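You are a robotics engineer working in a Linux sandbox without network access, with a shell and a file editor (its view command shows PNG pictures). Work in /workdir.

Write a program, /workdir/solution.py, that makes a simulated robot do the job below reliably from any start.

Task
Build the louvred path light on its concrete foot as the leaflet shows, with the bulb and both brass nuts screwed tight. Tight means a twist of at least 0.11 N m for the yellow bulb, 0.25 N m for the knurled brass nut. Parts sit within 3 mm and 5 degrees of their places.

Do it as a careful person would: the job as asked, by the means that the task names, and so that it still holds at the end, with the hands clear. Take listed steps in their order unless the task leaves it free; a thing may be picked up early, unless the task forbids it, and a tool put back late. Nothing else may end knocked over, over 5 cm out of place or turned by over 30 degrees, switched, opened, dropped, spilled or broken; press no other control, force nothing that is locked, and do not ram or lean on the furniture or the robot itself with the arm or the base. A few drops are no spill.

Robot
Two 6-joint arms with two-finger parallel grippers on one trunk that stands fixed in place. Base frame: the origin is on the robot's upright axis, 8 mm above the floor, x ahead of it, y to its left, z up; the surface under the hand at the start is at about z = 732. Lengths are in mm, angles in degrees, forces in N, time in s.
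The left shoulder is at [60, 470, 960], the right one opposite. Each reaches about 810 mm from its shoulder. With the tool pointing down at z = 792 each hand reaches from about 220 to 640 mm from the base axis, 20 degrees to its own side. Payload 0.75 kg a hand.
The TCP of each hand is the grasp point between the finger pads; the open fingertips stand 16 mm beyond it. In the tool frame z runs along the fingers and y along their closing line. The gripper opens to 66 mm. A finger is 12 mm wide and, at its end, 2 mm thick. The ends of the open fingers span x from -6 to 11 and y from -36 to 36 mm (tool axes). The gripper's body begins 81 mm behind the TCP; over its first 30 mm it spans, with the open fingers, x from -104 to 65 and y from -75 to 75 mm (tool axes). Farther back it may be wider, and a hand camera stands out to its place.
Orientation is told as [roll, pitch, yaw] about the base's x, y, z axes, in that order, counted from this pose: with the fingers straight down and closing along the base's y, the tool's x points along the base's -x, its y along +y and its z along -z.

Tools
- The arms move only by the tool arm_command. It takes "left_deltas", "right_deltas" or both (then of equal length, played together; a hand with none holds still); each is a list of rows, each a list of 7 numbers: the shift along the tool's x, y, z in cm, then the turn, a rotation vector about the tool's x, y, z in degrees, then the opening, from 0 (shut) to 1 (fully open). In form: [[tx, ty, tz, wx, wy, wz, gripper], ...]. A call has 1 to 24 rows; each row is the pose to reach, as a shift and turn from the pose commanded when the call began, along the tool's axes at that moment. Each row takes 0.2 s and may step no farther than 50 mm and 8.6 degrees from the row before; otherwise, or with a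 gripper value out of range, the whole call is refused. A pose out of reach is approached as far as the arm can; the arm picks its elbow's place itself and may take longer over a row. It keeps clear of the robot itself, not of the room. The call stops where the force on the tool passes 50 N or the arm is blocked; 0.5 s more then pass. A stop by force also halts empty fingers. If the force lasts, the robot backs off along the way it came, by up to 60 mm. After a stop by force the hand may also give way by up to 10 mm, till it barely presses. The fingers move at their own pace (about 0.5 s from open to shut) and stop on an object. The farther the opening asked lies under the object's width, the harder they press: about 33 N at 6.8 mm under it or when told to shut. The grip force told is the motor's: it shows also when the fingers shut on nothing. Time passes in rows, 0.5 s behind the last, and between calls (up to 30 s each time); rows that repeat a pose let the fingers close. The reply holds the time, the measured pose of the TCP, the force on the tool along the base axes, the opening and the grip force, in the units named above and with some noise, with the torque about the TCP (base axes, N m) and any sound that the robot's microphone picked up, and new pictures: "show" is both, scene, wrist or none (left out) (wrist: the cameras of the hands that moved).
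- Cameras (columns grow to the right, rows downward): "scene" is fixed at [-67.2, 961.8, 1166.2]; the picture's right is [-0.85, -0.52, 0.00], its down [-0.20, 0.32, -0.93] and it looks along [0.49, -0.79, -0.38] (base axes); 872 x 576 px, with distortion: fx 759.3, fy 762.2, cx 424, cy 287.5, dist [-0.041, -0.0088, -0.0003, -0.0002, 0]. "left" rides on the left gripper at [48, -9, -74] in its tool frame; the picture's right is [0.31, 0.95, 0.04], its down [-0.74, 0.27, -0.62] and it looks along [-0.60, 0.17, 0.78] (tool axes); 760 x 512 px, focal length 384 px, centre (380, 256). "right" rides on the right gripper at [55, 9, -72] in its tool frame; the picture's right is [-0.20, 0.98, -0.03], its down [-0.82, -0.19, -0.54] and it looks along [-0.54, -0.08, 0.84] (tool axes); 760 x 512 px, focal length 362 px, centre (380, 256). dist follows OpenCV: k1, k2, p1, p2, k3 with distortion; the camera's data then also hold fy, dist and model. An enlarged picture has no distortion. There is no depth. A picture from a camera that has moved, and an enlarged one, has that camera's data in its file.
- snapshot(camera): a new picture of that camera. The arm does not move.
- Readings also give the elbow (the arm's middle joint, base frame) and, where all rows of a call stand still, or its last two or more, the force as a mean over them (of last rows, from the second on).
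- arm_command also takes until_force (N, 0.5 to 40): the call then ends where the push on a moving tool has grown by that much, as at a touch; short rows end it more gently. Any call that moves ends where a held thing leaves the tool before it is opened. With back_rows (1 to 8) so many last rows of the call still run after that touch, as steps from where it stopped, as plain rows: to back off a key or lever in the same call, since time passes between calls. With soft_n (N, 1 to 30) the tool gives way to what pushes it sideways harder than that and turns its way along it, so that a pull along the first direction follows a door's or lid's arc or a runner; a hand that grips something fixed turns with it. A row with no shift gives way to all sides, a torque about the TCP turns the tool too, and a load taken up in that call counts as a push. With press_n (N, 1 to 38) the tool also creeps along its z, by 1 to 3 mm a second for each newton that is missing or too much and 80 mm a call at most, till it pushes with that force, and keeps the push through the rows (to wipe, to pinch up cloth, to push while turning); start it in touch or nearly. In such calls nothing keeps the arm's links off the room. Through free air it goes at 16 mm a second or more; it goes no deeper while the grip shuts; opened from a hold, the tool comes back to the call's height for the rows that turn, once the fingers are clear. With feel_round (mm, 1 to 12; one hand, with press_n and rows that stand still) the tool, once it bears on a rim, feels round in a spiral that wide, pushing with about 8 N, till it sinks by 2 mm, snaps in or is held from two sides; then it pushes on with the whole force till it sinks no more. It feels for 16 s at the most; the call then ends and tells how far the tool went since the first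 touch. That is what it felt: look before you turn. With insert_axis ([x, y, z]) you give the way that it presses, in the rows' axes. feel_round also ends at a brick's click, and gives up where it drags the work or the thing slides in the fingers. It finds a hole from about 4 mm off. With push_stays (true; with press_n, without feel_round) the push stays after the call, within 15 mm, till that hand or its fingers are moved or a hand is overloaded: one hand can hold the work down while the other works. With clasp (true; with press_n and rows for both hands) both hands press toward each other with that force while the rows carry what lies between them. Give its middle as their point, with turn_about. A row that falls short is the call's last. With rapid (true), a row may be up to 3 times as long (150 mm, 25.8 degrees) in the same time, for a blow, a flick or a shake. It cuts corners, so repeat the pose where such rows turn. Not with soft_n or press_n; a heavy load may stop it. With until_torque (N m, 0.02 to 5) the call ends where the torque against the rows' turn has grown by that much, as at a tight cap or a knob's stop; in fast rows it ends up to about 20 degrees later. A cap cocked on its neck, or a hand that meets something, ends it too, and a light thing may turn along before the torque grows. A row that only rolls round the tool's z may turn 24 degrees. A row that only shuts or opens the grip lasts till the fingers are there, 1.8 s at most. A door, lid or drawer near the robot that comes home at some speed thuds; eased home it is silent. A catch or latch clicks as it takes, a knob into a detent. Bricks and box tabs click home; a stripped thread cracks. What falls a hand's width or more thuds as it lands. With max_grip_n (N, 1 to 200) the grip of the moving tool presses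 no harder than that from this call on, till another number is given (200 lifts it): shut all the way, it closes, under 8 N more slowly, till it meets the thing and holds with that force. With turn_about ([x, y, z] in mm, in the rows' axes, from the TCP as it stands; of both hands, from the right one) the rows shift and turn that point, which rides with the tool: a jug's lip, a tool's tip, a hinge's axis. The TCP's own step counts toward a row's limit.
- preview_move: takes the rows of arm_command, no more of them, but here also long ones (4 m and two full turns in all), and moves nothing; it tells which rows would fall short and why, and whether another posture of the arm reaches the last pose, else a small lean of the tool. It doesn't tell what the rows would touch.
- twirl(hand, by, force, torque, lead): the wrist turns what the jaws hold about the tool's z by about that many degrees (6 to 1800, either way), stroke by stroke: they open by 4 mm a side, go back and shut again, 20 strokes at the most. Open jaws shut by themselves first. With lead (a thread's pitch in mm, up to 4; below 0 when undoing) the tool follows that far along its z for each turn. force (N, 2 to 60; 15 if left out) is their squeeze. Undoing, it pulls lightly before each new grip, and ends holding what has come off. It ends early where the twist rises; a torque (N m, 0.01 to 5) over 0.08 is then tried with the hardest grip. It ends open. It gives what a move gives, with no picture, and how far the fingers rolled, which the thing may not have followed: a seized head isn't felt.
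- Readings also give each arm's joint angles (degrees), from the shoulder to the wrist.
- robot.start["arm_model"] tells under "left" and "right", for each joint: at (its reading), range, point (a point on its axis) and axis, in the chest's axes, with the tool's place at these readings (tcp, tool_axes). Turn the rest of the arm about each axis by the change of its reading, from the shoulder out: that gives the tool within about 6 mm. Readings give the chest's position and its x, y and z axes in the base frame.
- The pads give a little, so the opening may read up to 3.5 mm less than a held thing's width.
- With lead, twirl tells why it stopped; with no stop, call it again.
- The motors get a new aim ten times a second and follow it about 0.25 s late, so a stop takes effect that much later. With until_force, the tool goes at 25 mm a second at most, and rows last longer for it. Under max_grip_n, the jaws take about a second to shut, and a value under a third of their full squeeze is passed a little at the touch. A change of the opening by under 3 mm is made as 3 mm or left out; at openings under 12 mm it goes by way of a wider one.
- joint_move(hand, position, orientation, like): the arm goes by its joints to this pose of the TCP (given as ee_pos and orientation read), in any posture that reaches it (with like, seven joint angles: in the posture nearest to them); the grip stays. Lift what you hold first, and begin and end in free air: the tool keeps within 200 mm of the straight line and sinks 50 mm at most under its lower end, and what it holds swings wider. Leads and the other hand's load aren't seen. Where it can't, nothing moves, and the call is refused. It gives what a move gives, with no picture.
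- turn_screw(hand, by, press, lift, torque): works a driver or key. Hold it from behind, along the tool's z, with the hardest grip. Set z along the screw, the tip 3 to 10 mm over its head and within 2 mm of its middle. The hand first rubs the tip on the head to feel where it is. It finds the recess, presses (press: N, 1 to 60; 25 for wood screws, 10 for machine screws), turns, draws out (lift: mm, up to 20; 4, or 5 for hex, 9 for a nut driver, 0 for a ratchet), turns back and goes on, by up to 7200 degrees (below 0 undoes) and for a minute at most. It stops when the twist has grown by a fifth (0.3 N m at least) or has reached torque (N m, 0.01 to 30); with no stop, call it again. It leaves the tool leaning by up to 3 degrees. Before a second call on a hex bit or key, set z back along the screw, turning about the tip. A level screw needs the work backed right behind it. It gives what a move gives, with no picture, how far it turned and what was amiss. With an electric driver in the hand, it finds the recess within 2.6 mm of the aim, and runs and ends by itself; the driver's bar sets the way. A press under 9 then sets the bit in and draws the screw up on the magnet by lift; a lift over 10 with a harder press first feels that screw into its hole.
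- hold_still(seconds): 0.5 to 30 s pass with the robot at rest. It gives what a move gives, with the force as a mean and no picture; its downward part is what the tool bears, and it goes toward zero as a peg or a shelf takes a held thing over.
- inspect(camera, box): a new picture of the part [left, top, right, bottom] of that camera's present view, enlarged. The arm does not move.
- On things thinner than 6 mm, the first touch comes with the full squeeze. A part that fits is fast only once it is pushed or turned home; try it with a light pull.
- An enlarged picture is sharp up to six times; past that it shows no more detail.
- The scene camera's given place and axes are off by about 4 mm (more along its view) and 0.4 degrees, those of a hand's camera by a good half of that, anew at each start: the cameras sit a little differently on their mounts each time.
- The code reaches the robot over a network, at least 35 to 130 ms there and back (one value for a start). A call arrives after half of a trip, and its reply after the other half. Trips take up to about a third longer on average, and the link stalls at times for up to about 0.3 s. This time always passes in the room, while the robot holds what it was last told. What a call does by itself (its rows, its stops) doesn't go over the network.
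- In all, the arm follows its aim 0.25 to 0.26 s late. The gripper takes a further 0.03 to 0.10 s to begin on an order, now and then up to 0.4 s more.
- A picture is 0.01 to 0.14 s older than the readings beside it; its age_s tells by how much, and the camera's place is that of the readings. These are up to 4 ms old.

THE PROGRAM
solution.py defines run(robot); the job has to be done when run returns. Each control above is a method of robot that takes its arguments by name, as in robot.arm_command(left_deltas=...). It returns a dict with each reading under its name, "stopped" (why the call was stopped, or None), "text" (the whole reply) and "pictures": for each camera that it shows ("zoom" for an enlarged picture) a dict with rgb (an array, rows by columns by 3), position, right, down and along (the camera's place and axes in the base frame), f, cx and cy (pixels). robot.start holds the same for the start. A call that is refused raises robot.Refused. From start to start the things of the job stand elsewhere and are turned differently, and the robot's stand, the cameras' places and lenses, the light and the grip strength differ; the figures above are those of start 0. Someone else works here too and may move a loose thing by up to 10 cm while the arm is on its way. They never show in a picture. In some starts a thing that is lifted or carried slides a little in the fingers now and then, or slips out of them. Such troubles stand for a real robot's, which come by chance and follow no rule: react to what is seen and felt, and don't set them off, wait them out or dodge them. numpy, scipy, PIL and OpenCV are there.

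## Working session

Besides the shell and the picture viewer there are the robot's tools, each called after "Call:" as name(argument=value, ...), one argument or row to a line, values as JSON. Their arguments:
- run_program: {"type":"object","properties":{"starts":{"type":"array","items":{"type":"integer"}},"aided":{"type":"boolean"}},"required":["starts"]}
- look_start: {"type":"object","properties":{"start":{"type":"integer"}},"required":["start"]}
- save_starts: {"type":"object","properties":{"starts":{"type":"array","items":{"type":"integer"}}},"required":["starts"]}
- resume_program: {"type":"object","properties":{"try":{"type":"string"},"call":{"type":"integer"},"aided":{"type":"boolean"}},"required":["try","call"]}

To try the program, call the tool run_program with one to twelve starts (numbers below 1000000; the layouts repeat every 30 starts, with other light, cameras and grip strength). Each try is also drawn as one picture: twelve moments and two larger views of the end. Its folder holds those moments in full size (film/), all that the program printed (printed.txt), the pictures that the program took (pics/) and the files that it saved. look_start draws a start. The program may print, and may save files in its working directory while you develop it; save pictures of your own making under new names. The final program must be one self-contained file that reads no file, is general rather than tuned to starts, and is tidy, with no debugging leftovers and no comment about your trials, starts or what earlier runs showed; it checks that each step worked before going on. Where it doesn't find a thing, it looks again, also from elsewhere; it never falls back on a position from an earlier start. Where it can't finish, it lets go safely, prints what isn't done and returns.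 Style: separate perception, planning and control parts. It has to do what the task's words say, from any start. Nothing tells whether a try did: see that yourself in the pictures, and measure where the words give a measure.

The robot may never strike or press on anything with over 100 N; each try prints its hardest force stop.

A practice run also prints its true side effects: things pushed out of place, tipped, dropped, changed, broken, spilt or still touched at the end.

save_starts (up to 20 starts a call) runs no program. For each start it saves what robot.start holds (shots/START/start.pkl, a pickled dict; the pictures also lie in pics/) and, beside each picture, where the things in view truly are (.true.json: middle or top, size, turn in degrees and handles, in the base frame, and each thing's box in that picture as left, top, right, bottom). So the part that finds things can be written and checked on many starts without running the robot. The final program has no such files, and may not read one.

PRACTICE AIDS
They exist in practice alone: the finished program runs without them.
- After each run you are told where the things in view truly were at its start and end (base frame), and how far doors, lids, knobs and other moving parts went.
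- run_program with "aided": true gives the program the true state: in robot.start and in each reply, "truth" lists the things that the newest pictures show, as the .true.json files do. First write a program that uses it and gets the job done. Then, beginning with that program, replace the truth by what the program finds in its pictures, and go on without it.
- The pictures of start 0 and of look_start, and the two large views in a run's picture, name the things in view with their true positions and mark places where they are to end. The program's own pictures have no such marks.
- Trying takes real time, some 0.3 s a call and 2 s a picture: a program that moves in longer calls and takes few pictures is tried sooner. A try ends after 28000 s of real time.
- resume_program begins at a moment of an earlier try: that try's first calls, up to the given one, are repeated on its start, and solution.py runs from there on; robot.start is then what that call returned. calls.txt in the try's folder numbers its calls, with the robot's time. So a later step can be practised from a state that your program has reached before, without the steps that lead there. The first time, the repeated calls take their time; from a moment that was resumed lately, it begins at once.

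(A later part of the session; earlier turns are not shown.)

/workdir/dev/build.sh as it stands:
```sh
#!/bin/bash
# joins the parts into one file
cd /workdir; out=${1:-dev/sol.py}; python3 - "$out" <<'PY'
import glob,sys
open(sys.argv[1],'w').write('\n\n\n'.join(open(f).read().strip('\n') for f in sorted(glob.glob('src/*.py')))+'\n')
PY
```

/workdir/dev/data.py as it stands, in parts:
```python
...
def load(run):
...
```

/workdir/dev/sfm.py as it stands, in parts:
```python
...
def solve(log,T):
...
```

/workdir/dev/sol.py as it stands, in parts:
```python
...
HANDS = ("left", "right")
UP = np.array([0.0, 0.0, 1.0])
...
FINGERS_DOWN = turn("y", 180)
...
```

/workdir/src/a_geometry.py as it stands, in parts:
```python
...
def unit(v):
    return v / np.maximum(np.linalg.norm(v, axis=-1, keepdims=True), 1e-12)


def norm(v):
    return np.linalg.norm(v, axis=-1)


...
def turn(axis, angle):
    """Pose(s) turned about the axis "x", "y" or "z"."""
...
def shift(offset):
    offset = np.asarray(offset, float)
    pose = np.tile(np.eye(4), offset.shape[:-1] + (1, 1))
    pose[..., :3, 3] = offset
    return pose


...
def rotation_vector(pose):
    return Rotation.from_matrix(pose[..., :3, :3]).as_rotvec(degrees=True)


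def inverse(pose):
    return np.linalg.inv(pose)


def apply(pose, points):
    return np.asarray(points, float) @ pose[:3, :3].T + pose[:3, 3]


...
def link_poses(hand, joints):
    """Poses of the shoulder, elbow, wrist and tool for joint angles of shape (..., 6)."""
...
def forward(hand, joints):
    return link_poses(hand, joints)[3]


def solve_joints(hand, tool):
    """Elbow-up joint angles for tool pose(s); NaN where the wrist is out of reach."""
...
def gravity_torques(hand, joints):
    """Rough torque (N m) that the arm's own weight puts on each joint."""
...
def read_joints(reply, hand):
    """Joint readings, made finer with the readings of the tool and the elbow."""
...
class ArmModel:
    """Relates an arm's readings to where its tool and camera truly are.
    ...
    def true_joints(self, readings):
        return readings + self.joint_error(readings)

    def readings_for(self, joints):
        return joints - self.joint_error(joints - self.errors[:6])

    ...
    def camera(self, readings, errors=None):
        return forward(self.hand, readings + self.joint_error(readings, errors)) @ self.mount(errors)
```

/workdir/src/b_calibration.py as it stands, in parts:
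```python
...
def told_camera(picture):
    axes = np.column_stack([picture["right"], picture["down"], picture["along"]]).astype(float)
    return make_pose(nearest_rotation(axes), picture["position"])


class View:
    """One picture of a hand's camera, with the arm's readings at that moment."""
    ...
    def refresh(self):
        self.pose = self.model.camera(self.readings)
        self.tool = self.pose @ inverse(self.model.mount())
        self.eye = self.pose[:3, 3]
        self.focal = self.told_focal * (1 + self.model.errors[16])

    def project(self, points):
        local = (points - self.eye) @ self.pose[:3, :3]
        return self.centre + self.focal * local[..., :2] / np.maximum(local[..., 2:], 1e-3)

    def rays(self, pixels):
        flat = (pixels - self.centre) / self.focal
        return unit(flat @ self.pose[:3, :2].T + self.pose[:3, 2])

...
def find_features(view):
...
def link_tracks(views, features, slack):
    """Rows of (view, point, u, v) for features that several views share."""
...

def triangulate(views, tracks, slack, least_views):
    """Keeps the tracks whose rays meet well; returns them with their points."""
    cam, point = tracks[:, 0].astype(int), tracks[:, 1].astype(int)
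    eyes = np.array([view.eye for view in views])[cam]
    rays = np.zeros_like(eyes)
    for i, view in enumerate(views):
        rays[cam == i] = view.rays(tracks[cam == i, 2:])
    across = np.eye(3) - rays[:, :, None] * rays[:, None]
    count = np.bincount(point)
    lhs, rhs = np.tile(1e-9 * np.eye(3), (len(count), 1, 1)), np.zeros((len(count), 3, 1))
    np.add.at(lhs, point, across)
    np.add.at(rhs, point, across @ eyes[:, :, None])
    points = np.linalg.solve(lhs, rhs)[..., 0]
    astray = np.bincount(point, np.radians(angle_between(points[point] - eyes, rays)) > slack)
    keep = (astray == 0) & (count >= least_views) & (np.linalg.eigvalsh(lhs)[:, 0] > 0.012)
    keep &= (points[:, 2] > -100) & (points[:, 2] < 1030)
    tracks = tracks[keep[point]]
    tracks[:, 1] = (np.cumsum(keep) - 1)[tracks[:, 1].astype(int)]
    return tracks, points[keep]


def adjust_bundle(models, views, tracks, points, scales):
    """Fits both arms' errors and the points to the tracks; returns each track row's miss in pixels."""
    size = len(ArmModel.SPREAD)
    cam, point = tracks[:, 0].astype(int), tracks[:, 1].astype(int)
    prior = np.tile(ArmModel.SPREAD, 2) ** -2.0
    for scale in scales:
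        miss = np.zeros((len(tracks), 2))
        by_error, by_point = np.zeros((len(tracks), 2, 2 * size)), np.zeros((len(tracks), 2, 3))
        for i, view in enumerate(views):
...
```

View /workdir/dev/m.png

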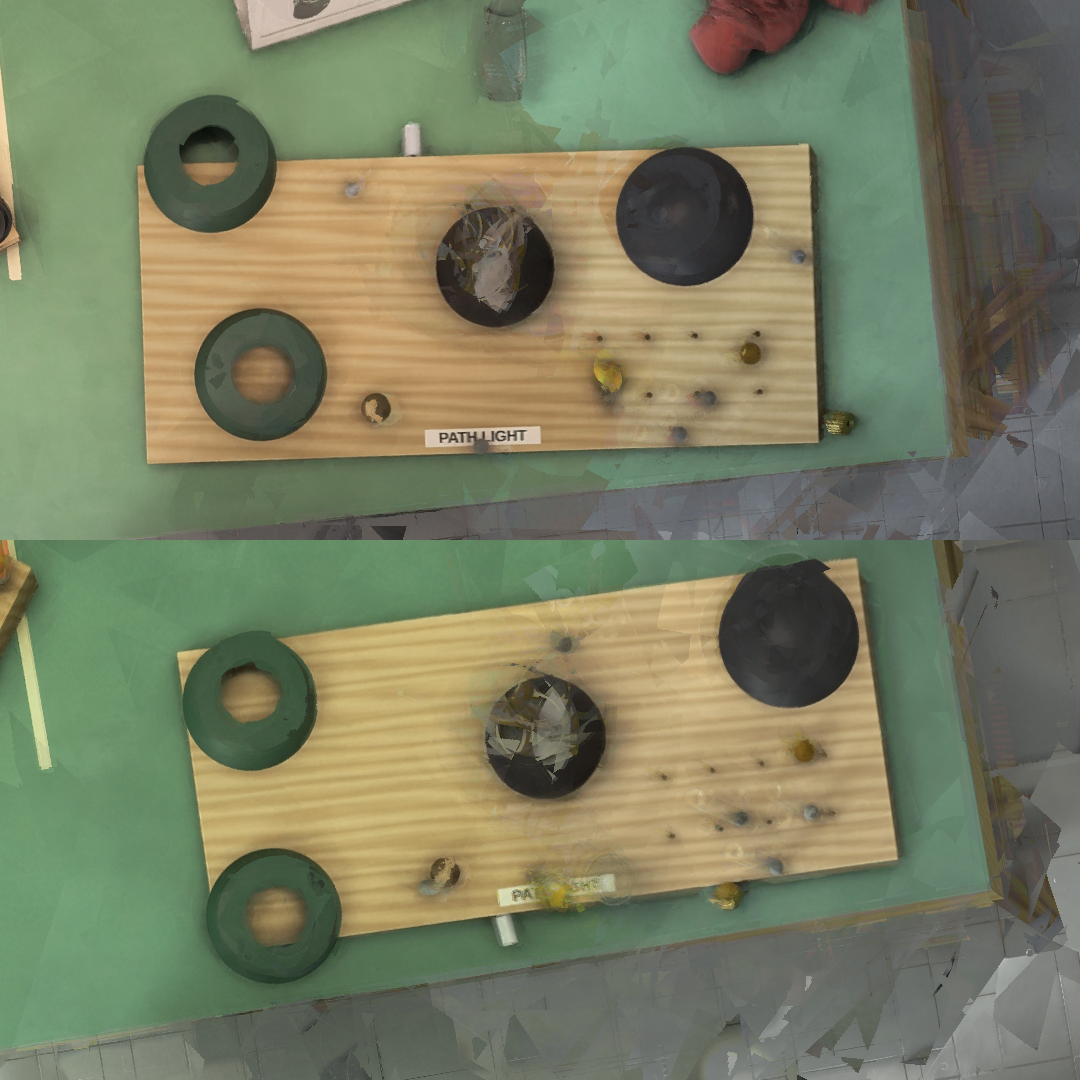

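View /workdir/dev/m2.png

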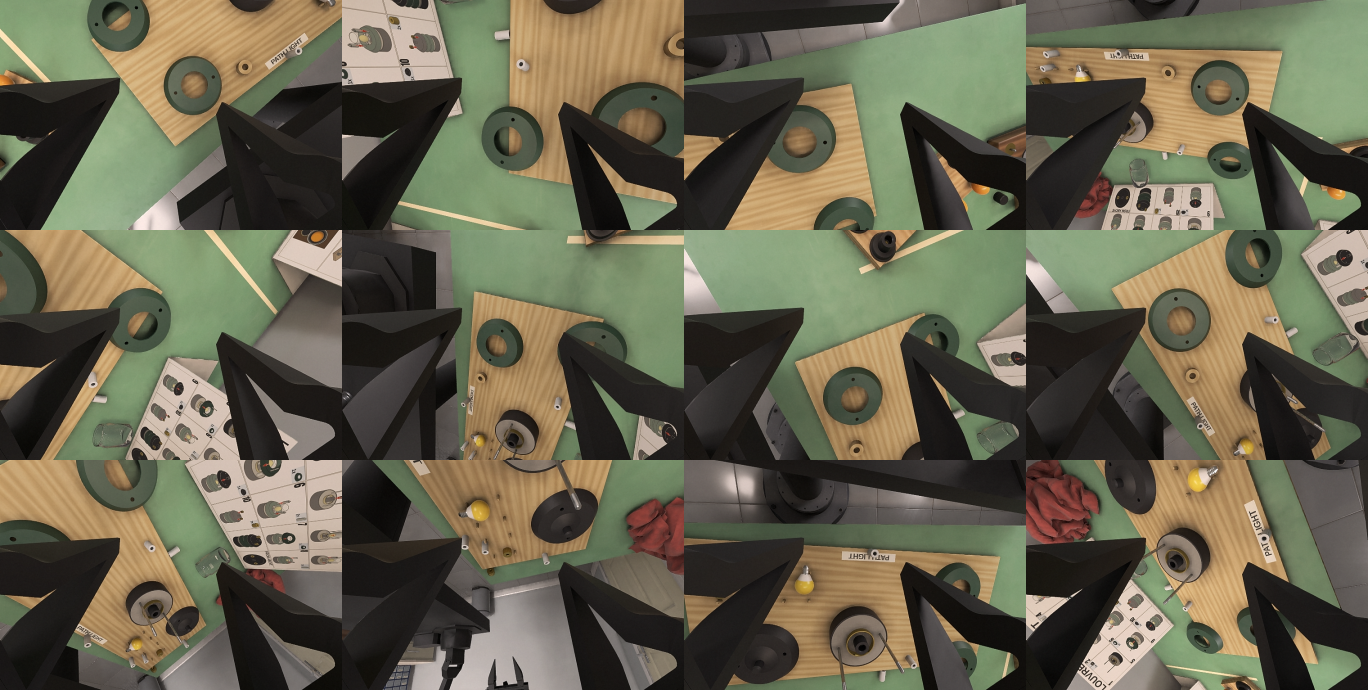

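```bash
cd /workdir/src; python3 - <<'EOF'
s=open('b_calibration.py').read()
i=s.index('def adjust_bundle')
s=s[:i]+'''@dataclass
class Bundle:
    """Sightings of points: rows of (view, point, u, v), each with a 2 x 2 weight."""
    tracks: np.ndarray
    weights: np.ndarray
    points: np.ndarray
    level: bool = False  # the points share one height


def normal_equations(views, bundle, scale):
    """Least-squares system for the arms' errors and a common height, with the points eliminated."""
    size = len(ArmModel.SPREAD)
    cam, point = bundle.tracks[:, 0].astype(int), bundle.tracks[:, 1].astype(int)
    by_error, by_point = np.zeros((len(cam), 2, 2 * size + 2)), np.zeros((len(cam), 2, 3))
    for i, view in enumerate(views):
        rows, model = cam == i, view.model
        seen = bundle.points[point[rows]]
        pixels, slope = view.project(seen), view.slope(seen)
        moves = [apply(view.pose @ inverse(model.camera(view.readings, model.errors + 1e-3 * d)), seen) - seen
                 for d in np.eye(size)]
        block = slope @ np.stack(moves, -1) / 1e-3
        block[..., -1] = pixels - view.centre
        first = size * HANDS.index(model.hand)
        by_point[rows], by_error[rows, :, first:first + size] = slope, block
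        by_error[rows, :, -1] = pixels - bundle.tracks[rows, 2:]
    if bundle.level:
        by_error[..., -2], by_point[..., 2] = by_point[..., 2], 0
    a, b = bundle.weights @ by_error, bundle.weights @ by_point
    miss = norm(a[..., -1])
    trust = (1 / (1 + (miss / scale) ** 2))[:, None, None]
    a, b = a * trust, b * trust
    own = np.tile(1e-5 * np.eye(3), (len(bundle.points), 1, 1))
    mixed = np.zeros((len(bundle.points), 3, a.shape[-1]))
    np.add.at(own, point, b.transpose(0, 2, 1) @ b)
    np.add.at(mixed, point, b.transpose(0, 2, 1) @ a)
    follow = np.linalg.solve(own, mixed)
    return np.tensordot(a, a, ((0, 1), (0, 1))) - np.tensordot(mixed, follow, ((0, 1), (0, 1))), follow, miss


def adjust_bundles(models, views, bundles, scale):
    """One step of fitting the arms' errors and the points; returns the first bundle's misses."""
    systems = [normal_equations(views, bundle, scale) for bundle in bundles]
    total = sum(system[0] for system in systems)
    prior = np.r_[np.tile(ArmModel.SPREAD, 2), 50] ** -2.0
    errors = np.concatenate([models[hand].errors for hand in HANDS] + [[0]])
    step = -np.linalg.solve(total[:-1, :-1] + np.diag(prior), total[:-1, -1] + prior * errors)
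    for bundle, (_, follow, _) in zip(bundles, systems):
        bundle.points += UP * step[-1] * bundle.level - np.clip(follow @ np.r_[step, 1], -100, 100)
    for hand, new in zip(HANDS, np.split((errors + step)[:-1], 2)):
        models[hand].errors = new
    for view in views:
        view.refresh()
    return systems[0][2]


class Chart:
    """A level grid over the table; its rows run along the base's x."""

    CORNER = np.array([170.0, -440.0])
    EXTENT = np.array([624, 1152])

    def __init__(self, step):
        self.step = step
        self.shape = tuple(int(n) for n in self.EXTENT // step)

    def points(self, height):
        cells = np.moveaxis(np.indices(self.shape), 0, -1)
        return np.dstack([self.place(cells), np.broadcast_to(height, self.shape)])

    def place(self, cells):
        return self.CORNER + self.step * np.asarray(cells)

    def read(self, layer, points):
        cells = np.rint((np.asarray(points)[..., :2] - self.CORNER) / self.step).astype(int)
        return layer[np.clip(cells[..., 0], 0, self.shape[0] - 1), np.clip(cells[..., 1], 0, self.shape[1] - 1)]

    def warp(self, view, image, height):
        """An image of the view as it falls on the chart at that height; zero where it is not seen."""
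        lens = np.array([[view.focal, 0, view.centre[0]], [0, view.focal, view.centre[1]], [0, 0, 1]])
        sheet = np.column_stack([[0, self.step, 0], [self.step, 0, 0], np.r_[self.CORNER, height] - view.eye])
        homography = lens @ view.pose[:3, :3].T @ sheet
        flat = cv2.warpPerspective(image, homography, self.shape[::-1],
                                   flags=cv2.INTER_LINEAR | cv2.WARP_INVERSE_MAP)
        rows, cols = np.ogrid[:self.shape[0], :self.shape[1]]
        across = (sheet[0, 1] * rows + sheet[0, 2]) ** 2 + (sheet[1, 0] * cols + sheet[1, 2]) ** 2
        depth = homography[2, 0] * cols + homography[2, 1] * rows + homography[2, 2]
        flat[(depth < 1) | (across > (1.6 * sheet[2, 2]) ** 2)] = 0
        return flat


def blur(image, sigma):
    return cv2.GaussianBlur(image, (0, 0), sigma)


def grain_layers(views, chart, height):
    """Each view's fine light and dark pattern on the chart; zero where it is not seen."""
    layers = []
    for view in views:
        light = np.log(cv2.cvtColor(view.rgb, cv2.COLOR_RGB2GRAY).astype(np.float32) + 10) * view.clear
        flat = chart.warp(view, light, height)
        whole = cv2.erode((flat > 1).astype(np.uint8), None, iterations=int(8 / chart.step))
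        layers.append((blur(flat, 1.2 / chart.step) - blur(flat, 3.0 / chart.step)) * whole)
    return np.array(layers)


def rough_board_height(views):
    """The height at which the views agree best about the wood's grain."""
    def agreement(height):
        layers = np.clip(grain_layers(views, Chart(2), height), -0.02, 0.02)
        return (layers.sum(0) ** 2).sum() / (layers ** 2).sum()
    return max(np.arange(724.0, 786.0, 3.0), key=agreement)


def board_bundle(views, height, cell=24):
    """Sightings of patches of the board's surface, each weighted by what its pattern can tell."""
    chart = Chart(1)
    layers = grain_layers(views, chart, height)
    mean = layers.sum(0) / np.maximum((layers != 0).sum(0), 1)
    for _ in range(2):
        trust = np.array([(layer != 0) / (blur((layer - mean) ** 2, 4) + 2e-5) for layer in layers])
        mean = (layers * trust).sum(0) / np.maximum(trust.sum(0), 1)

    def patches(image):
        return image.reshape(-1, cell, chart.shape[1] // cell, cell).swapaxes(1, 2).reshape(-1, cell * cell)

    pattern = patches(mean)
    slopes = np.stack([patches(g) for g in np.gradient(mean)], 1).astype(float)
    structure = slopes @ slopes.transpose(0, 2, 1) + 1e-9 * np.eye(2)
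    strength, directions = np.linalg.eigh(structure)
    points = chart.points(height)[::cell, ::cell].reshape(-1, 3) + np.r_[cell - 1, cell - 1, 0] / 2
    tracks, weights = [], []
    for i, (view, layer) in enumerate(zip(views, layers)):
        seen = patches(layer)
        rows = np.flatnonzero(((seen != 0).mean(1) > 0.98) & ((unit(seen) * unit(pattern)).sum(1) > 0.8))
        rest = unit(seen[rows]) * norm(pattern[rows])[:, None] - pattern[rows]
        offset = -np.linalg.solve(structure[rows], slopes[rows] @ rest[..., None])[..., 0]
        spread = np.sqrt(60 * rest.var(1)[:, None] / strength[rows] + 0.15 ** 2)
        found = points[rows] + np.pad(offset, ((0, 0), (0, 1)))
        tracks.append(np.column_stack([np.full(len(rows), i), rows, view.project(found)]))
        weights.append(directions[rows].transpose(0, 2, 1) / spread[..., None]
                       @ np.linalg.inv(view.slope(found)[..., :2]))
    return Bundle(np.vstack(tracks), np.vstack(weights), points, level=True)


def calibrate(models, views):
    """Finds the arms' errors from the survey; returns the board's height and points of the room."""
    features = [find_features(view) for view in views]
    for slack, scales in ((0.2, np.geomspace(90, 4, 14)), (0.03, np.geomspace(12, 2, 6)), (0.006, (3, 2, 2))):
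        tracks, points = triangulate(views, link_tracks(views, features, slack), slack)
        room = Bundle(tracks, np.tile(1.5 * np.eye(2), (len(tracks), 1, 1)), points)
        for scale in scales:
            adjust_bundles(models, views, [room], scale)
    height = rough_board_height(views)
    for scale in (6, 4, 3, 2, 2, 2):
        board = board_bundle(views, height)
        for _ in range(2):
            miss = adjust_bundles(models, views, [room, board], scale)
        height = board.points[0, 2]
    return height, room.points[np.bincount(room.tracks[:, 1].astype(int), miss < 1.5) >= 3]
'''
s=s.replace('def triangulate(views, tracks, slack, least_views):','def triangulate(views, tracks, slack):').replace(' & (count >= least_views)','')
s=s.replace('''    def rays(self, pixels):''','''    def slope(self, points):
        """How the points' pixels move, per mm along the base's axes."""
        return np.stack([self.project(points + 0.01 * d) - self.project(points) for d in np.eye(3)], -1) / 0.01

    def rays(self, pixels):''')
open('b_calibration.py','w').write(s)
EOF
cd ../dev; ./build.sh
cat > t.py <<'EOF'
from data import *
sol.FINGER_PIECES=[]
for s in (0,2,3,4,6,7,12,13,15,19):
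    models,views,T,st=load(f'007_start{s}')
    for h in HANDS:
        V=[v for v in views if v.model.hand==h]
        mx=np.percentile([v.rgb.max(2) for v in V],80,axis=0)
        for v in V: v.clear=cv2.erode((mx>85).astype(np.uint8),np.ones((5,5)))>0
    t=time.time(); z,P=calibrate(models,views); 
    zb=[t for t in T if 'hood' in t['name']][0]
    print(s,round(time.time()-t),len(P),round(z,2),zb['foot_top_z'])
    for h in HANDS: print('  ',models[h].errors*np.r_[np.ones(16),100])
    pickle.dump(({h:models[h].errors for h in HANDS},(z,P)),open(f'../runs/007_start{s}/cal.pkl','wb'))
EOF
python3 t.py
```

```text
0 16 360 744.3 [744.0, 789.0]
   [-0.11  0.09 -0.29 -0.09 -2.37  0.14  0.    0.   -0.03 -0.07  0.38  0.47 -0.57  0.04 -0.13 -0.12 -0.01]
   [ 1.04 -0.   -0.64 -2.54 -3.1   6.38 -0.    0.11  0.23 -0.01  0.73 -2.58  0.65  0.23 -0.02 -0.01  0.08]
2 18 315 750.45 [751.0, 796.0]
   [-0.67  0.06  0.29  1.09  2.05  1.73 -0.01 -0.07  0.2   0.03  0.19  2.17  0.29 -0.02 -0.04 -0.03 -0.05]
   [ 1.22 -0.08  0.62 -2.54 -0.45 -6.84  0.   -0.07 -0.02  0.11 -2.02 -3.53  2.74 -0.07 -0.08 -0.03 -0.17]
3 22 416 752.96 [755.0, 800.0]
   [-0.92  0.05  0.65  1.25  1.26 -1.76 -0.02 -0.11  0.21  0.22  1.67 -0.76  2.75 -0.03  0.02 -0.01 -0.26]
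   [ 2.14  0.25 -0.   -4.83 -0.97  2.34  0.   -0.02  0.36  0.32 -3.77 -1.62 -1.45  0.3  -0.16 -0.01  0.03]
4 24 661 745.71 [744.0, 791.0]
   [ 1.85  0.08 -0.56 -3.33 -0.11 -2.36  0.02  0.02  0.22  0.04 -0.96 -0.77 -0.2  -0.03  0.16  0.18  0.19]
   [-0.51 -0.14  0.4  -0.41  2.7   0.28  0.02 -0.01 -0.21 -0.08 -0.6  -1.07 -0.75  0.14 -0.13 -0.08  0.19]
6 21 316 763.34 [760.0, 807.0]
   [ 0.57 -0.07 -0.53  0.26 -1.15  1.87  0.   -0.01  0.12  0.    1.27  0.25 -3.75  0.08  0.01 -0.02 -0.05]
   [-0.06  0.07 -0.12 -1.94  1.81  2.92 -0.01 -0.08  0.01  0.1   0.04  0.07  1.85 -0.24 -0.4  -0.24 -0.16]
7 18 267 745.59 [744.0, 791.0]
   [ 0.71  0.28 -0.85 -0.02 -0.8  -0.42 -0.01  0.04 -0.07 -0.06  0.59 -1.62 -1.87  0.27  0.14  0.08 -0.1 ]
   [-0.56 -0.11 -0.09 -0.7   1.9  -2.94  0.    0.03 -0.11 -0.07  0.6  -0.15  0.68  0.08  0.08  0.04  0.09]
12 23 479 751.05 [750.0, 795.0]
   [-1.05  0.04  0.01  2.54  1.34 -1.81 -0.01 -0.1   0.05  0.18 -0.17  0.4  -2.24  0.2  -0.2  -0.12 -0.02]
   [ 0.89 -0.2   0.27 -2.07 -0.4   0.28  0.01 -0.04  0.12  0.03 -1.27 -1.59  0.06  0.03 -0.08 -0.04 -0.13]
13 19 296 749.0 [749.0, 795.0]
   [-0.44 -0.47  0.39  1.56 -0.58 -2.48  0.   -0.02  0.35  0.12  0.97  1.48 -7.65 -0.08  0.19  0.11 -0.33]
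   [-0.17  0.17 -0.59  0.09  1.08 -1.43 -0.01  0.02  0.28  0.16  2.03 -0.84  0.29 -0.15  0.02 -0.03 -0.09]
15 22 396 754.39 [754.0, 799.0]
   [-2.77 -0.72  0.03  7.87 -1.22  0.9   0.03  0.07 -0.34 -0.16 -0.4   1.19 -3.25 -0.35  0.09  0.11  0.11]
   [ 0.1  -0.11 -0.7  -0.83 -0.76  2.69 -0.    0.19  0.19 -0.11  2.17  1.47  3.68  0.17  0.16  0.06 -0.28]
19 23 405 758.44 [760.0, 806.0]
   [-0.86 -0.48  0.66  3.74 -0.93 -0.54  0.03 -0.09  0.28  0.3   0.61  0.39  0.79  0.08 -0.06 -0.06 -0.16]
   [-2.05 -0.53  1.03  4.71  0.77 -2.03  0.03 -0.08 -0.54 -0.34  1.85 -1.66  3.86 -0.14 -0.14 -0.14 -0.54]
```

```bash
cd /workdir/src; cat > g_control.py <<'EOF'
# =====================================================================================
# Control
# =====================================================================================


class Trouble(Exception):
    """A step did not go as planned."""


FRICTION = np.array([0.12, 1.05, 0.38, 0.08, 0.12, 0.05])  # how far each joint trails its command
SOFTNESS = np.array([0.0, 0.185, 0.085, 0.15, 0.25, 0.0])  # its sag per N m
FULL_OPENING = 66.0


class Arm:
    """Drives one arm along true joint paths, making up for its friction and sag."""

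    def __init__(self, robot, hand):
        self.robot, self.hand = robot, hand
        self.take(robot.start)
        self.model = ArmModel(hand, inverse(forward(hand, self.readings)) @ told_camera(robot.start["pictures"][hand]))
        self.command = forward(hand, self.readings)
        self.aim = self.readings
        self.lead = np.zeros(6)
        self.trim = np.zeros(6)
        self.opening = FULL_OPENING
        self.lens = robot.start["pictures"][hand]

    def take(self, reply):
        self.reply = reply
        self.readings = read_joints(reply, self.hand)
        self.width = float(reply[self.hand + "_width"])

    @property
    def joints(self):
        return self.model.true_joints(self.readings)

    @property
    def tool(self):
        return forward(self.hand, self.joints)

    def jump(self, readings):
        """Goes to these joint readings by the robot's own move, after which the command is known."""
        pose = forward(self.hand, readings)
        angles = Rotation.from_matrix((pose @ FINGERS_DOWN)[:3, :3]).as_euler("xyz", degrees=True)
        self.take(self.robot.joint_move(hand=self.hand, position=pose[:3, 3].tolist(), orientation=angles.tolist()))
        self.command, self.aim, self.lead, self.trim = pose, self.readings, np.zeros(6), np.zeros(6)

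    def rows(self, path):
        """Rows of arm_command for a list of true joint angles."""
        rows, start = [], inverse(self.command)
        for joints in path:
            aim = self.model.readings_for(joints)
            self.lead = np.clip(self.lead + (aim - self.aim) / 0.1, -1, 1)
            self.aim = aim
            self.command = forward(self.hand, aim + FRICTION * self.lead + self.trim
                                   - SOFTNESS * gravity_torques(self.hand, aim))
            step = start @ self.command
            rows.append([*(step[:3, 3] / 10).tolist(), *rotation_vector(step).tolist(), self.opening / FULL_OPENING])
        return rows

    def follow(self, path, **options):
        for first in range(0, len(path), 24):
            rows = self.rows(path[first:first + 24])
            self.take(self.robot.arm_command(**{self.hand + "_deltas": rows}, **options))
            if self.reply["stopped"]:
                raise Trouble(self.reply["stopped"])

    def correct(self, joints):
        """One more try at the joints, with what the last one missed."""
        miss = self.aim - self.readings
        pulling = miss * self.lead > 0.9 * np.abs(miss)
        self.trim = np.clip(self.trim + np.where(pulling, 0.7, 0.3) * miss, -0.8, 0.8)
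        self.lead = np.clip(self.lead + miss / 0.15, -1, 1)
        self.follow([joints])

    def picture(self, target=None, radius=None):
        """The camera's view, enlarged about a ball of that radius if one is given."""
        if target is None:
            picture = self.robot.snapshot(camera=self.hand)["pictures"][self.hand]
        else:
            local = apply(inverse(self.model.camera(self.readings)), target)
            full = np.array([self.lens["cx"], self.lens["cy"]], float)
            share = np.clip(self.lens["f"] * radius * norm(local) / local[2] ** 2 / full[1], 0.2, 1)
            middle = np.clip(full + self.lens["f"] * local[:2] / local[2], share * full, (2 - share) * full)
            box = np.rint([*(middle - share * full), *(middle + share * full)]).astype(int)
            picture = self.robot.inspect(camera=self.hand, box=box.tolist())["pictures"]["zoom"]
        return View(picture, self.model, self.readings, self.width)


def joint_path(hand, start, goal, stride=50.0, swing=16.0, least=1):
    """Steps from one set of joint angles to another, none longer than the stride or wider than the swing."""
    for count in itertools.count(least):
        path = np.linspace(start, goal, count + 1)
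        poses = forward(hand, path)
        steps = inverse(poses[:-1]) @ poses[1:]
        if norm(steps[:, :3, 3]).max() <= stride and norm(rotation_vector(steps)).max() <= swing:
            return list(path[1:])
EOF
cd ../dev; ./build.sh; cat > t.py <<'EOF'
from data import *
# extra survey poses with large tilts that look at the leaflet
for h,ps in (('left',[((470,380,985),-5,45,0),((480,250,985),10,5,48),((480,330,985),-20,5,-48),((520,200,990),10,20,0)]),('right',[((440,-130,985),38,45,0),((480,-150,985),35,5,48),((440,-60,985),35,5,-48),((500,-20,990),25,20,0)])):
    for p,az,t,s in ps:
        T=shift(p)@turn('z',az)@turn('x',s)@turn('y',-t)@FINGERS_DOWN
        q=solve_joints(h,T); print(h,tuple(int(round(x)) for x in q),link_poses(h,q)[2][:3,3])
EOF
python3 t.py
```

```text
left (16, -9, 126, -24, 19, 31) [ 329.19  392.32 1126.35]
left (41, 49, 40, -39, 122, 36) [ 488.54  101.23 1118.25]
left (-1, 23, 86, 46, 88, -27) [ 514.24  475.02 1118.25]
left (36, 26, 69, -15, 71, 49) [ 452.67  188.13 1177.84]
right (43, 7, 107, -10, 21, 14) [ 328.61 -217.02 1126.35]
right (21, 37, 61, 48, 90, -16) [ 550.61 -281.22 1118.25]Traceback (most recent call last):
  File "/workdir/dev/t.py", line 6, in <module>
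    q=solve_joints(h,T); print(h,tuple(int(round(x)) for x in q),link_poses(h,q)[2][:3,3])
                                 ~~~~~^^^^^^^^^^^^^^^^^^^^^^^^^^
  File "/workdir/dev/t.py", line 6, in <genexpr>
    q=solve_joints(h,T); print(h,tuple(int(round(x)) for x in q),link_poses(h,q)[2][:3,3])
                                           ~~~~~^^^
ValueError: cannot convert float NaN to integer
```

```bash
cd /workdir && ls && ls src dev runs && wc -l src/* && cat src/a_geometry.py
```

```text
dev
pics
runs
shots
solution.py
src
start0
dev:
__pycache__
build.sh
data.py
design.py
fitk.py
lib.py
m.png
m2.png
mont.py
sfm.py
sheet.py
sheet_left_0.png
sheet_left_12.png
sheet_left_16.png
sheet_left_4.png
sheet_left_8.png
sheet_right_0.png
sheet_right_12.png
sheet_right_16.png
sheet_right_4.png
sheet_right_8.png
sheet_scene_0.png
sheet_scene_12.png
sheet_scene_16.png
sheet_scene_4.png
sheet_scene_8.png
sol.py
t.py

runs:
002_start0
003_start0
004_start0
004_start1
004_start9
005_start0
006_start0
007_start0
007_start12
007_start13
007_start15
007_start19
007_start2
007_start3
007_start4
007_start6
007_start7

src:
a_geometry.py
b_calibration.py
g_control.py
  209 src/a_geometry.py
  273 src/b_calibration.py
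   98 src/g_control.py
  580 total
"""Builds the louvred path light with two soft-jointed arms.

Parts of this file: geometry and kinematics, perception, planning, control, the job.
Lengths are in mm and angles in degrees; a pose is a 4 x 4 matrix in the base frame.
"""
import itertools
from dataclasses import dataclass, field, replace

import cv2
import numpy as np
from scipy import ndimage
from scipy.optimize import least_squares
from scipy.spatial.transform import Rotation

# =====================================================================================
# Geometry and kinematics
# =====================================================================================

HANDS = ("left", "right")
UP = np.array([0.0, 0.0, 1.0])


def unit(v):
    return v / np.maximum(np.linalg.norm(v, axis=-1, keepdims=True), 1e-12)


def norm(v):
    return np.linalg.norm(v, axis=-1)


def wrap(angle, period=360.0):
    return (angle + period / 2) % period - period / 2


def heading(v):
    return np.degrees(np.arctan2(v[..., 1], v[..., 0]))


def angle_between(a, b):
    return np.degrees(np.arccos(np.clip((unit(a) * unit(b)).sum(-1), -1, 1)))


def turn(axis, angle):
    """Pose(s) turned about the axis "x", "y" or "z"."""
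    a = np.radians(np.asarray(angle, float))
    i, j = {"x": (1, 2), "y": (2, 0), "z": (0, 1)}[axis]
    pose = np.tile(np.eye(4), a.shape + (1, 1))
    pose[..., i, i] = pose[..., j, j] = np.cos(a)
    pose[..., j, i] = np.sin(a)
    pose[..., i, j] = -np.sin(a)
    return pose


def shift(offset):
    offset = np.asarray(offset, float)
    pose = np.tile(np.eye(4), offset.shape[:-1] + (1, 1))
    pose[..., :3, 3] = offset
    return pose


def make_pose(rotation, position):
    pose = shift(position)
    pose[..., :3, :3] = rotation
    return pose


def twist(step):
    """Pose from a shift and a rotation vector."""
    return make_pose(Rotation.from_rotvec(step[3:], degrees=True).as_matrix(), step[:3])


def rotation_vector(pose):
    return Rotation.from_matrix(pose[..., :3, :3]).as_rotvec(degrees=True)


def inverse(pose):
    return np.linalg.inv(pose)


def apply(pose, points):
    return np.asarray(points, float) @ pose[:3, :3].T + pose[:3, 3]


def raised(pose, height):
    return shift(UP * height) @ pose


def blend(a, b, t):
    """The pose at fraction t of the straight way from a to b."""
    partial = Rotation.from_rotvec(t * rotation_vector(inverse(a) @ b), degrees=True).as_matrix()
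    return make_pose(a[:3, :3] @ partial, (1 - t) * a[:3, 3] + t * b[:3, 3])


def pose_along(axis, position, x_hint=(1.0, 0.0, 0.0)):
    """A pose whose z is the axis and whose x is near the hint."""
    z = unit(np.asarray(axis, float))
    y = np.cross(z, x_hint)
    y = unit(y if norm(y) > 0.1 else np.cross(z, np.roll(x_hint, 1)))
    return make_pose(np.column_stack([np.cross(y, z), y, z]), position)


def nearest_rotation(matrix):
    u, _, vt = np.linalg.svd(matrix)
    return u @ vt


def circle(count):
    a = (np.arange(count) + 0.5) * 2 * np.pi / count
    return np.column_stack([np.cos(a), np.sin(a), np.zeros(count)])


SHOULDER = {"left": np.array([60.0, 470.0, 960.0]), "right": np.array([60.0, -470.0, 960.0])}
JOINT_SIGN = {"left": np.array([-1.0, 1, 1, -1, 1, -1]), "right": np.ones(6)}
UPPER_ARM = np.array([59.55, 0.0, 300.0])
FOREARM = 300.0
WRIST_TO_TCP = 199.9
FINGERS_DOWN = turn("y", 180)


def link_poses(hand, joints):
    """Poses of the shoulder, elbow, wrist and tool for joint angles of shape (..., 6)."""
    a = np.moveaxis(np.asarray(joints, float) * JOINT_SIGN[hand], -1, 0)
    shoulder = shift(SHOULDER[hand]) @ turn("z", a[0]) @ turn("y", a[1])
    elbow = shoulder @ shift(UPPER_ARM) @ turn("y", a[2] - 90)
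    wrist = elbow @ shift([FOREARM, 0, 0]) @ turn("x", a[3]) @ turn("y", a[4])
    tool = wrist @ turn("x", a[5]) @ shift([WRIST_TO_TCP, 0, 0]) @ turn("y", 90)
    return shoulder, elbow, wrist, tool


def forward(hand, joints):
    return link_poses(hand, joints)[3]


def solve_joints(hand, tool):
    """Elbow-up joint angles for tool pose(s); NaN where the wrist is out of reach."""
    w = tool[..., :3, 3] - WRIST_TO_TCP * tool[..., :3, 2] - SHOULDER[hand]
    upper, span = norm(UPPER_ARM), norm(w)
    crank = np.degrees(np.arctan2(UPPER_ARM[0], UPPER_ARM[2]))

    def corner(a, b, opposite):
        return np.degrees(np.arccos(np.clip((a * a + b * b - opposite ** 2) / (2 * a * b), -1, 1)))

    waist = heading(w)
    lift = np.degrees(np.arctan2(norm(w[..., :2]), w[..., 2])) - corner(upper, span, FOREARM) - crank
    bend = 180 - corner(upper, FOREARM, span) + crank
    m = turn("y", 90 - lift - bend) @ turn("z", -waist) @ tool @ turn("y", -90)
    wrist = np.degrees([np.arctan2(m[..., 1, 0], -m[..., 2, 0]), np.arccos(np.clip(m[..., 0, 0], -1, 1)),
                        np.arctan2(m[..., 0, 1], m[..., 0, 2])])
    joints = np.stack([waist, lift, bend, *wrist], -1) * JOINT_SIGN[hand]
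    return np.where((span < upper + FOREARM)[..., None], joints, np.nan)


def gravity_torques(hand, joints):
    """Rough torque (N m) that the arm's own weight puts on each joint."""
    shoulder, elbow, wrist, tool = link_poses(hand, joints)
    masses = [(0.8, apply(shoulder, 0.68 * UPPER_ARM)), (0.75, apply(elbow, [186, 0, 0])),
              (0.9, apply(tool, [-12, 0, -115]))]
    hinges = [(shoulder, 1, 0), (elbow, 1, 1), (elbow, 0, 2), (wrist, 1, 2), (tool, 2, 2)]
    torques = [0.0]
    for link, axis, first in hinges:
        moment = sum(mass * (centre - link[:3, 3]) for mass, centre in masses[first:])
        torques.append(9.81e-3 * (moment[0] * link[1, axis] - moment[1] * link[0, axis]))
    return np.array(torques) * JOINT_SIGN[hand]


def read_joints(reply, hand):
    """Joint readings, made finer with the readings of the tool and the elbow."""
    coarse = np.array(reply[hand + "_joint angles"], float)[[0, 1, 3, 4, 5, 6]]
    sway = np.array(reply["chest position"], float) - [0, 0, 960]
    rotation = Rotation.from_euler("xyz", reply[hand + "_orientation"], degrees=True).as_matrix()
    trials = coarse + np.vstack([np.zeros(6), 0.01 * np.eye(6)])
    _, elbow, _, tool = link_poses(hand, trials)
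    errors = np.hstack([trials - coarse,
                        0.7 * (tool[:, :3, 3] + sway - reply[hand + "_ee_pos"]),
                        0.1 * (elbow[:, :3, 3] + sway - reply[hand + "_elbow"]),
                        rotation_vector((tool @ FINGERS_DOWN)[:, :3, :3] @ rotation.T)])
    return coarse - np.linalg.lstsq((errors[1:] - errors[0]).T / 0.01, errors[0], rcond=None)[0]


class ArmModel:
    """Relates an arm's readings to where its tool and camera truly are.

    The errors are: six joint offsets, the give of four joints under gravity (per N m),
    the camera's shift and turn on its bracket, and the relative error of its focal length.
    """

    SPREAD = np.array([2.0] * 3 + [4.0] * 3 + [0.04, 0.06, 0.4, 0.4] + [1.5] * 3 + [0.2] * 3 + [0.003])

    def __init__(self, hand, bracket):
        self.hand = hand
        self.bracket = bracket
        self.errors = np.zeros(len(self.SPREAD))

    def joint_error(self, joints, errors=None):
        e = self.errors if errors is None else errors
        return e[:6] + np.r_[0, e[6:10], 0] * gravity_torques(self.hand, joints)

    def true_joints(self, readings):
        return readings + self.joint_error(readings)

    def readings_for(self, joints):
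        return joints - self.joint_error(joints - self.errors[:6])

    def mount(self, errors=None):
        """The camera's pose in the tool frame."""
        return self.bracket @ twist((self.errors if errors is None else errors)[10:16])

    def camera(self, readings, errors=None):
        return forward(self.hand, readings + self.joint_error(readings, errors)) @ self.mount(errors)
```

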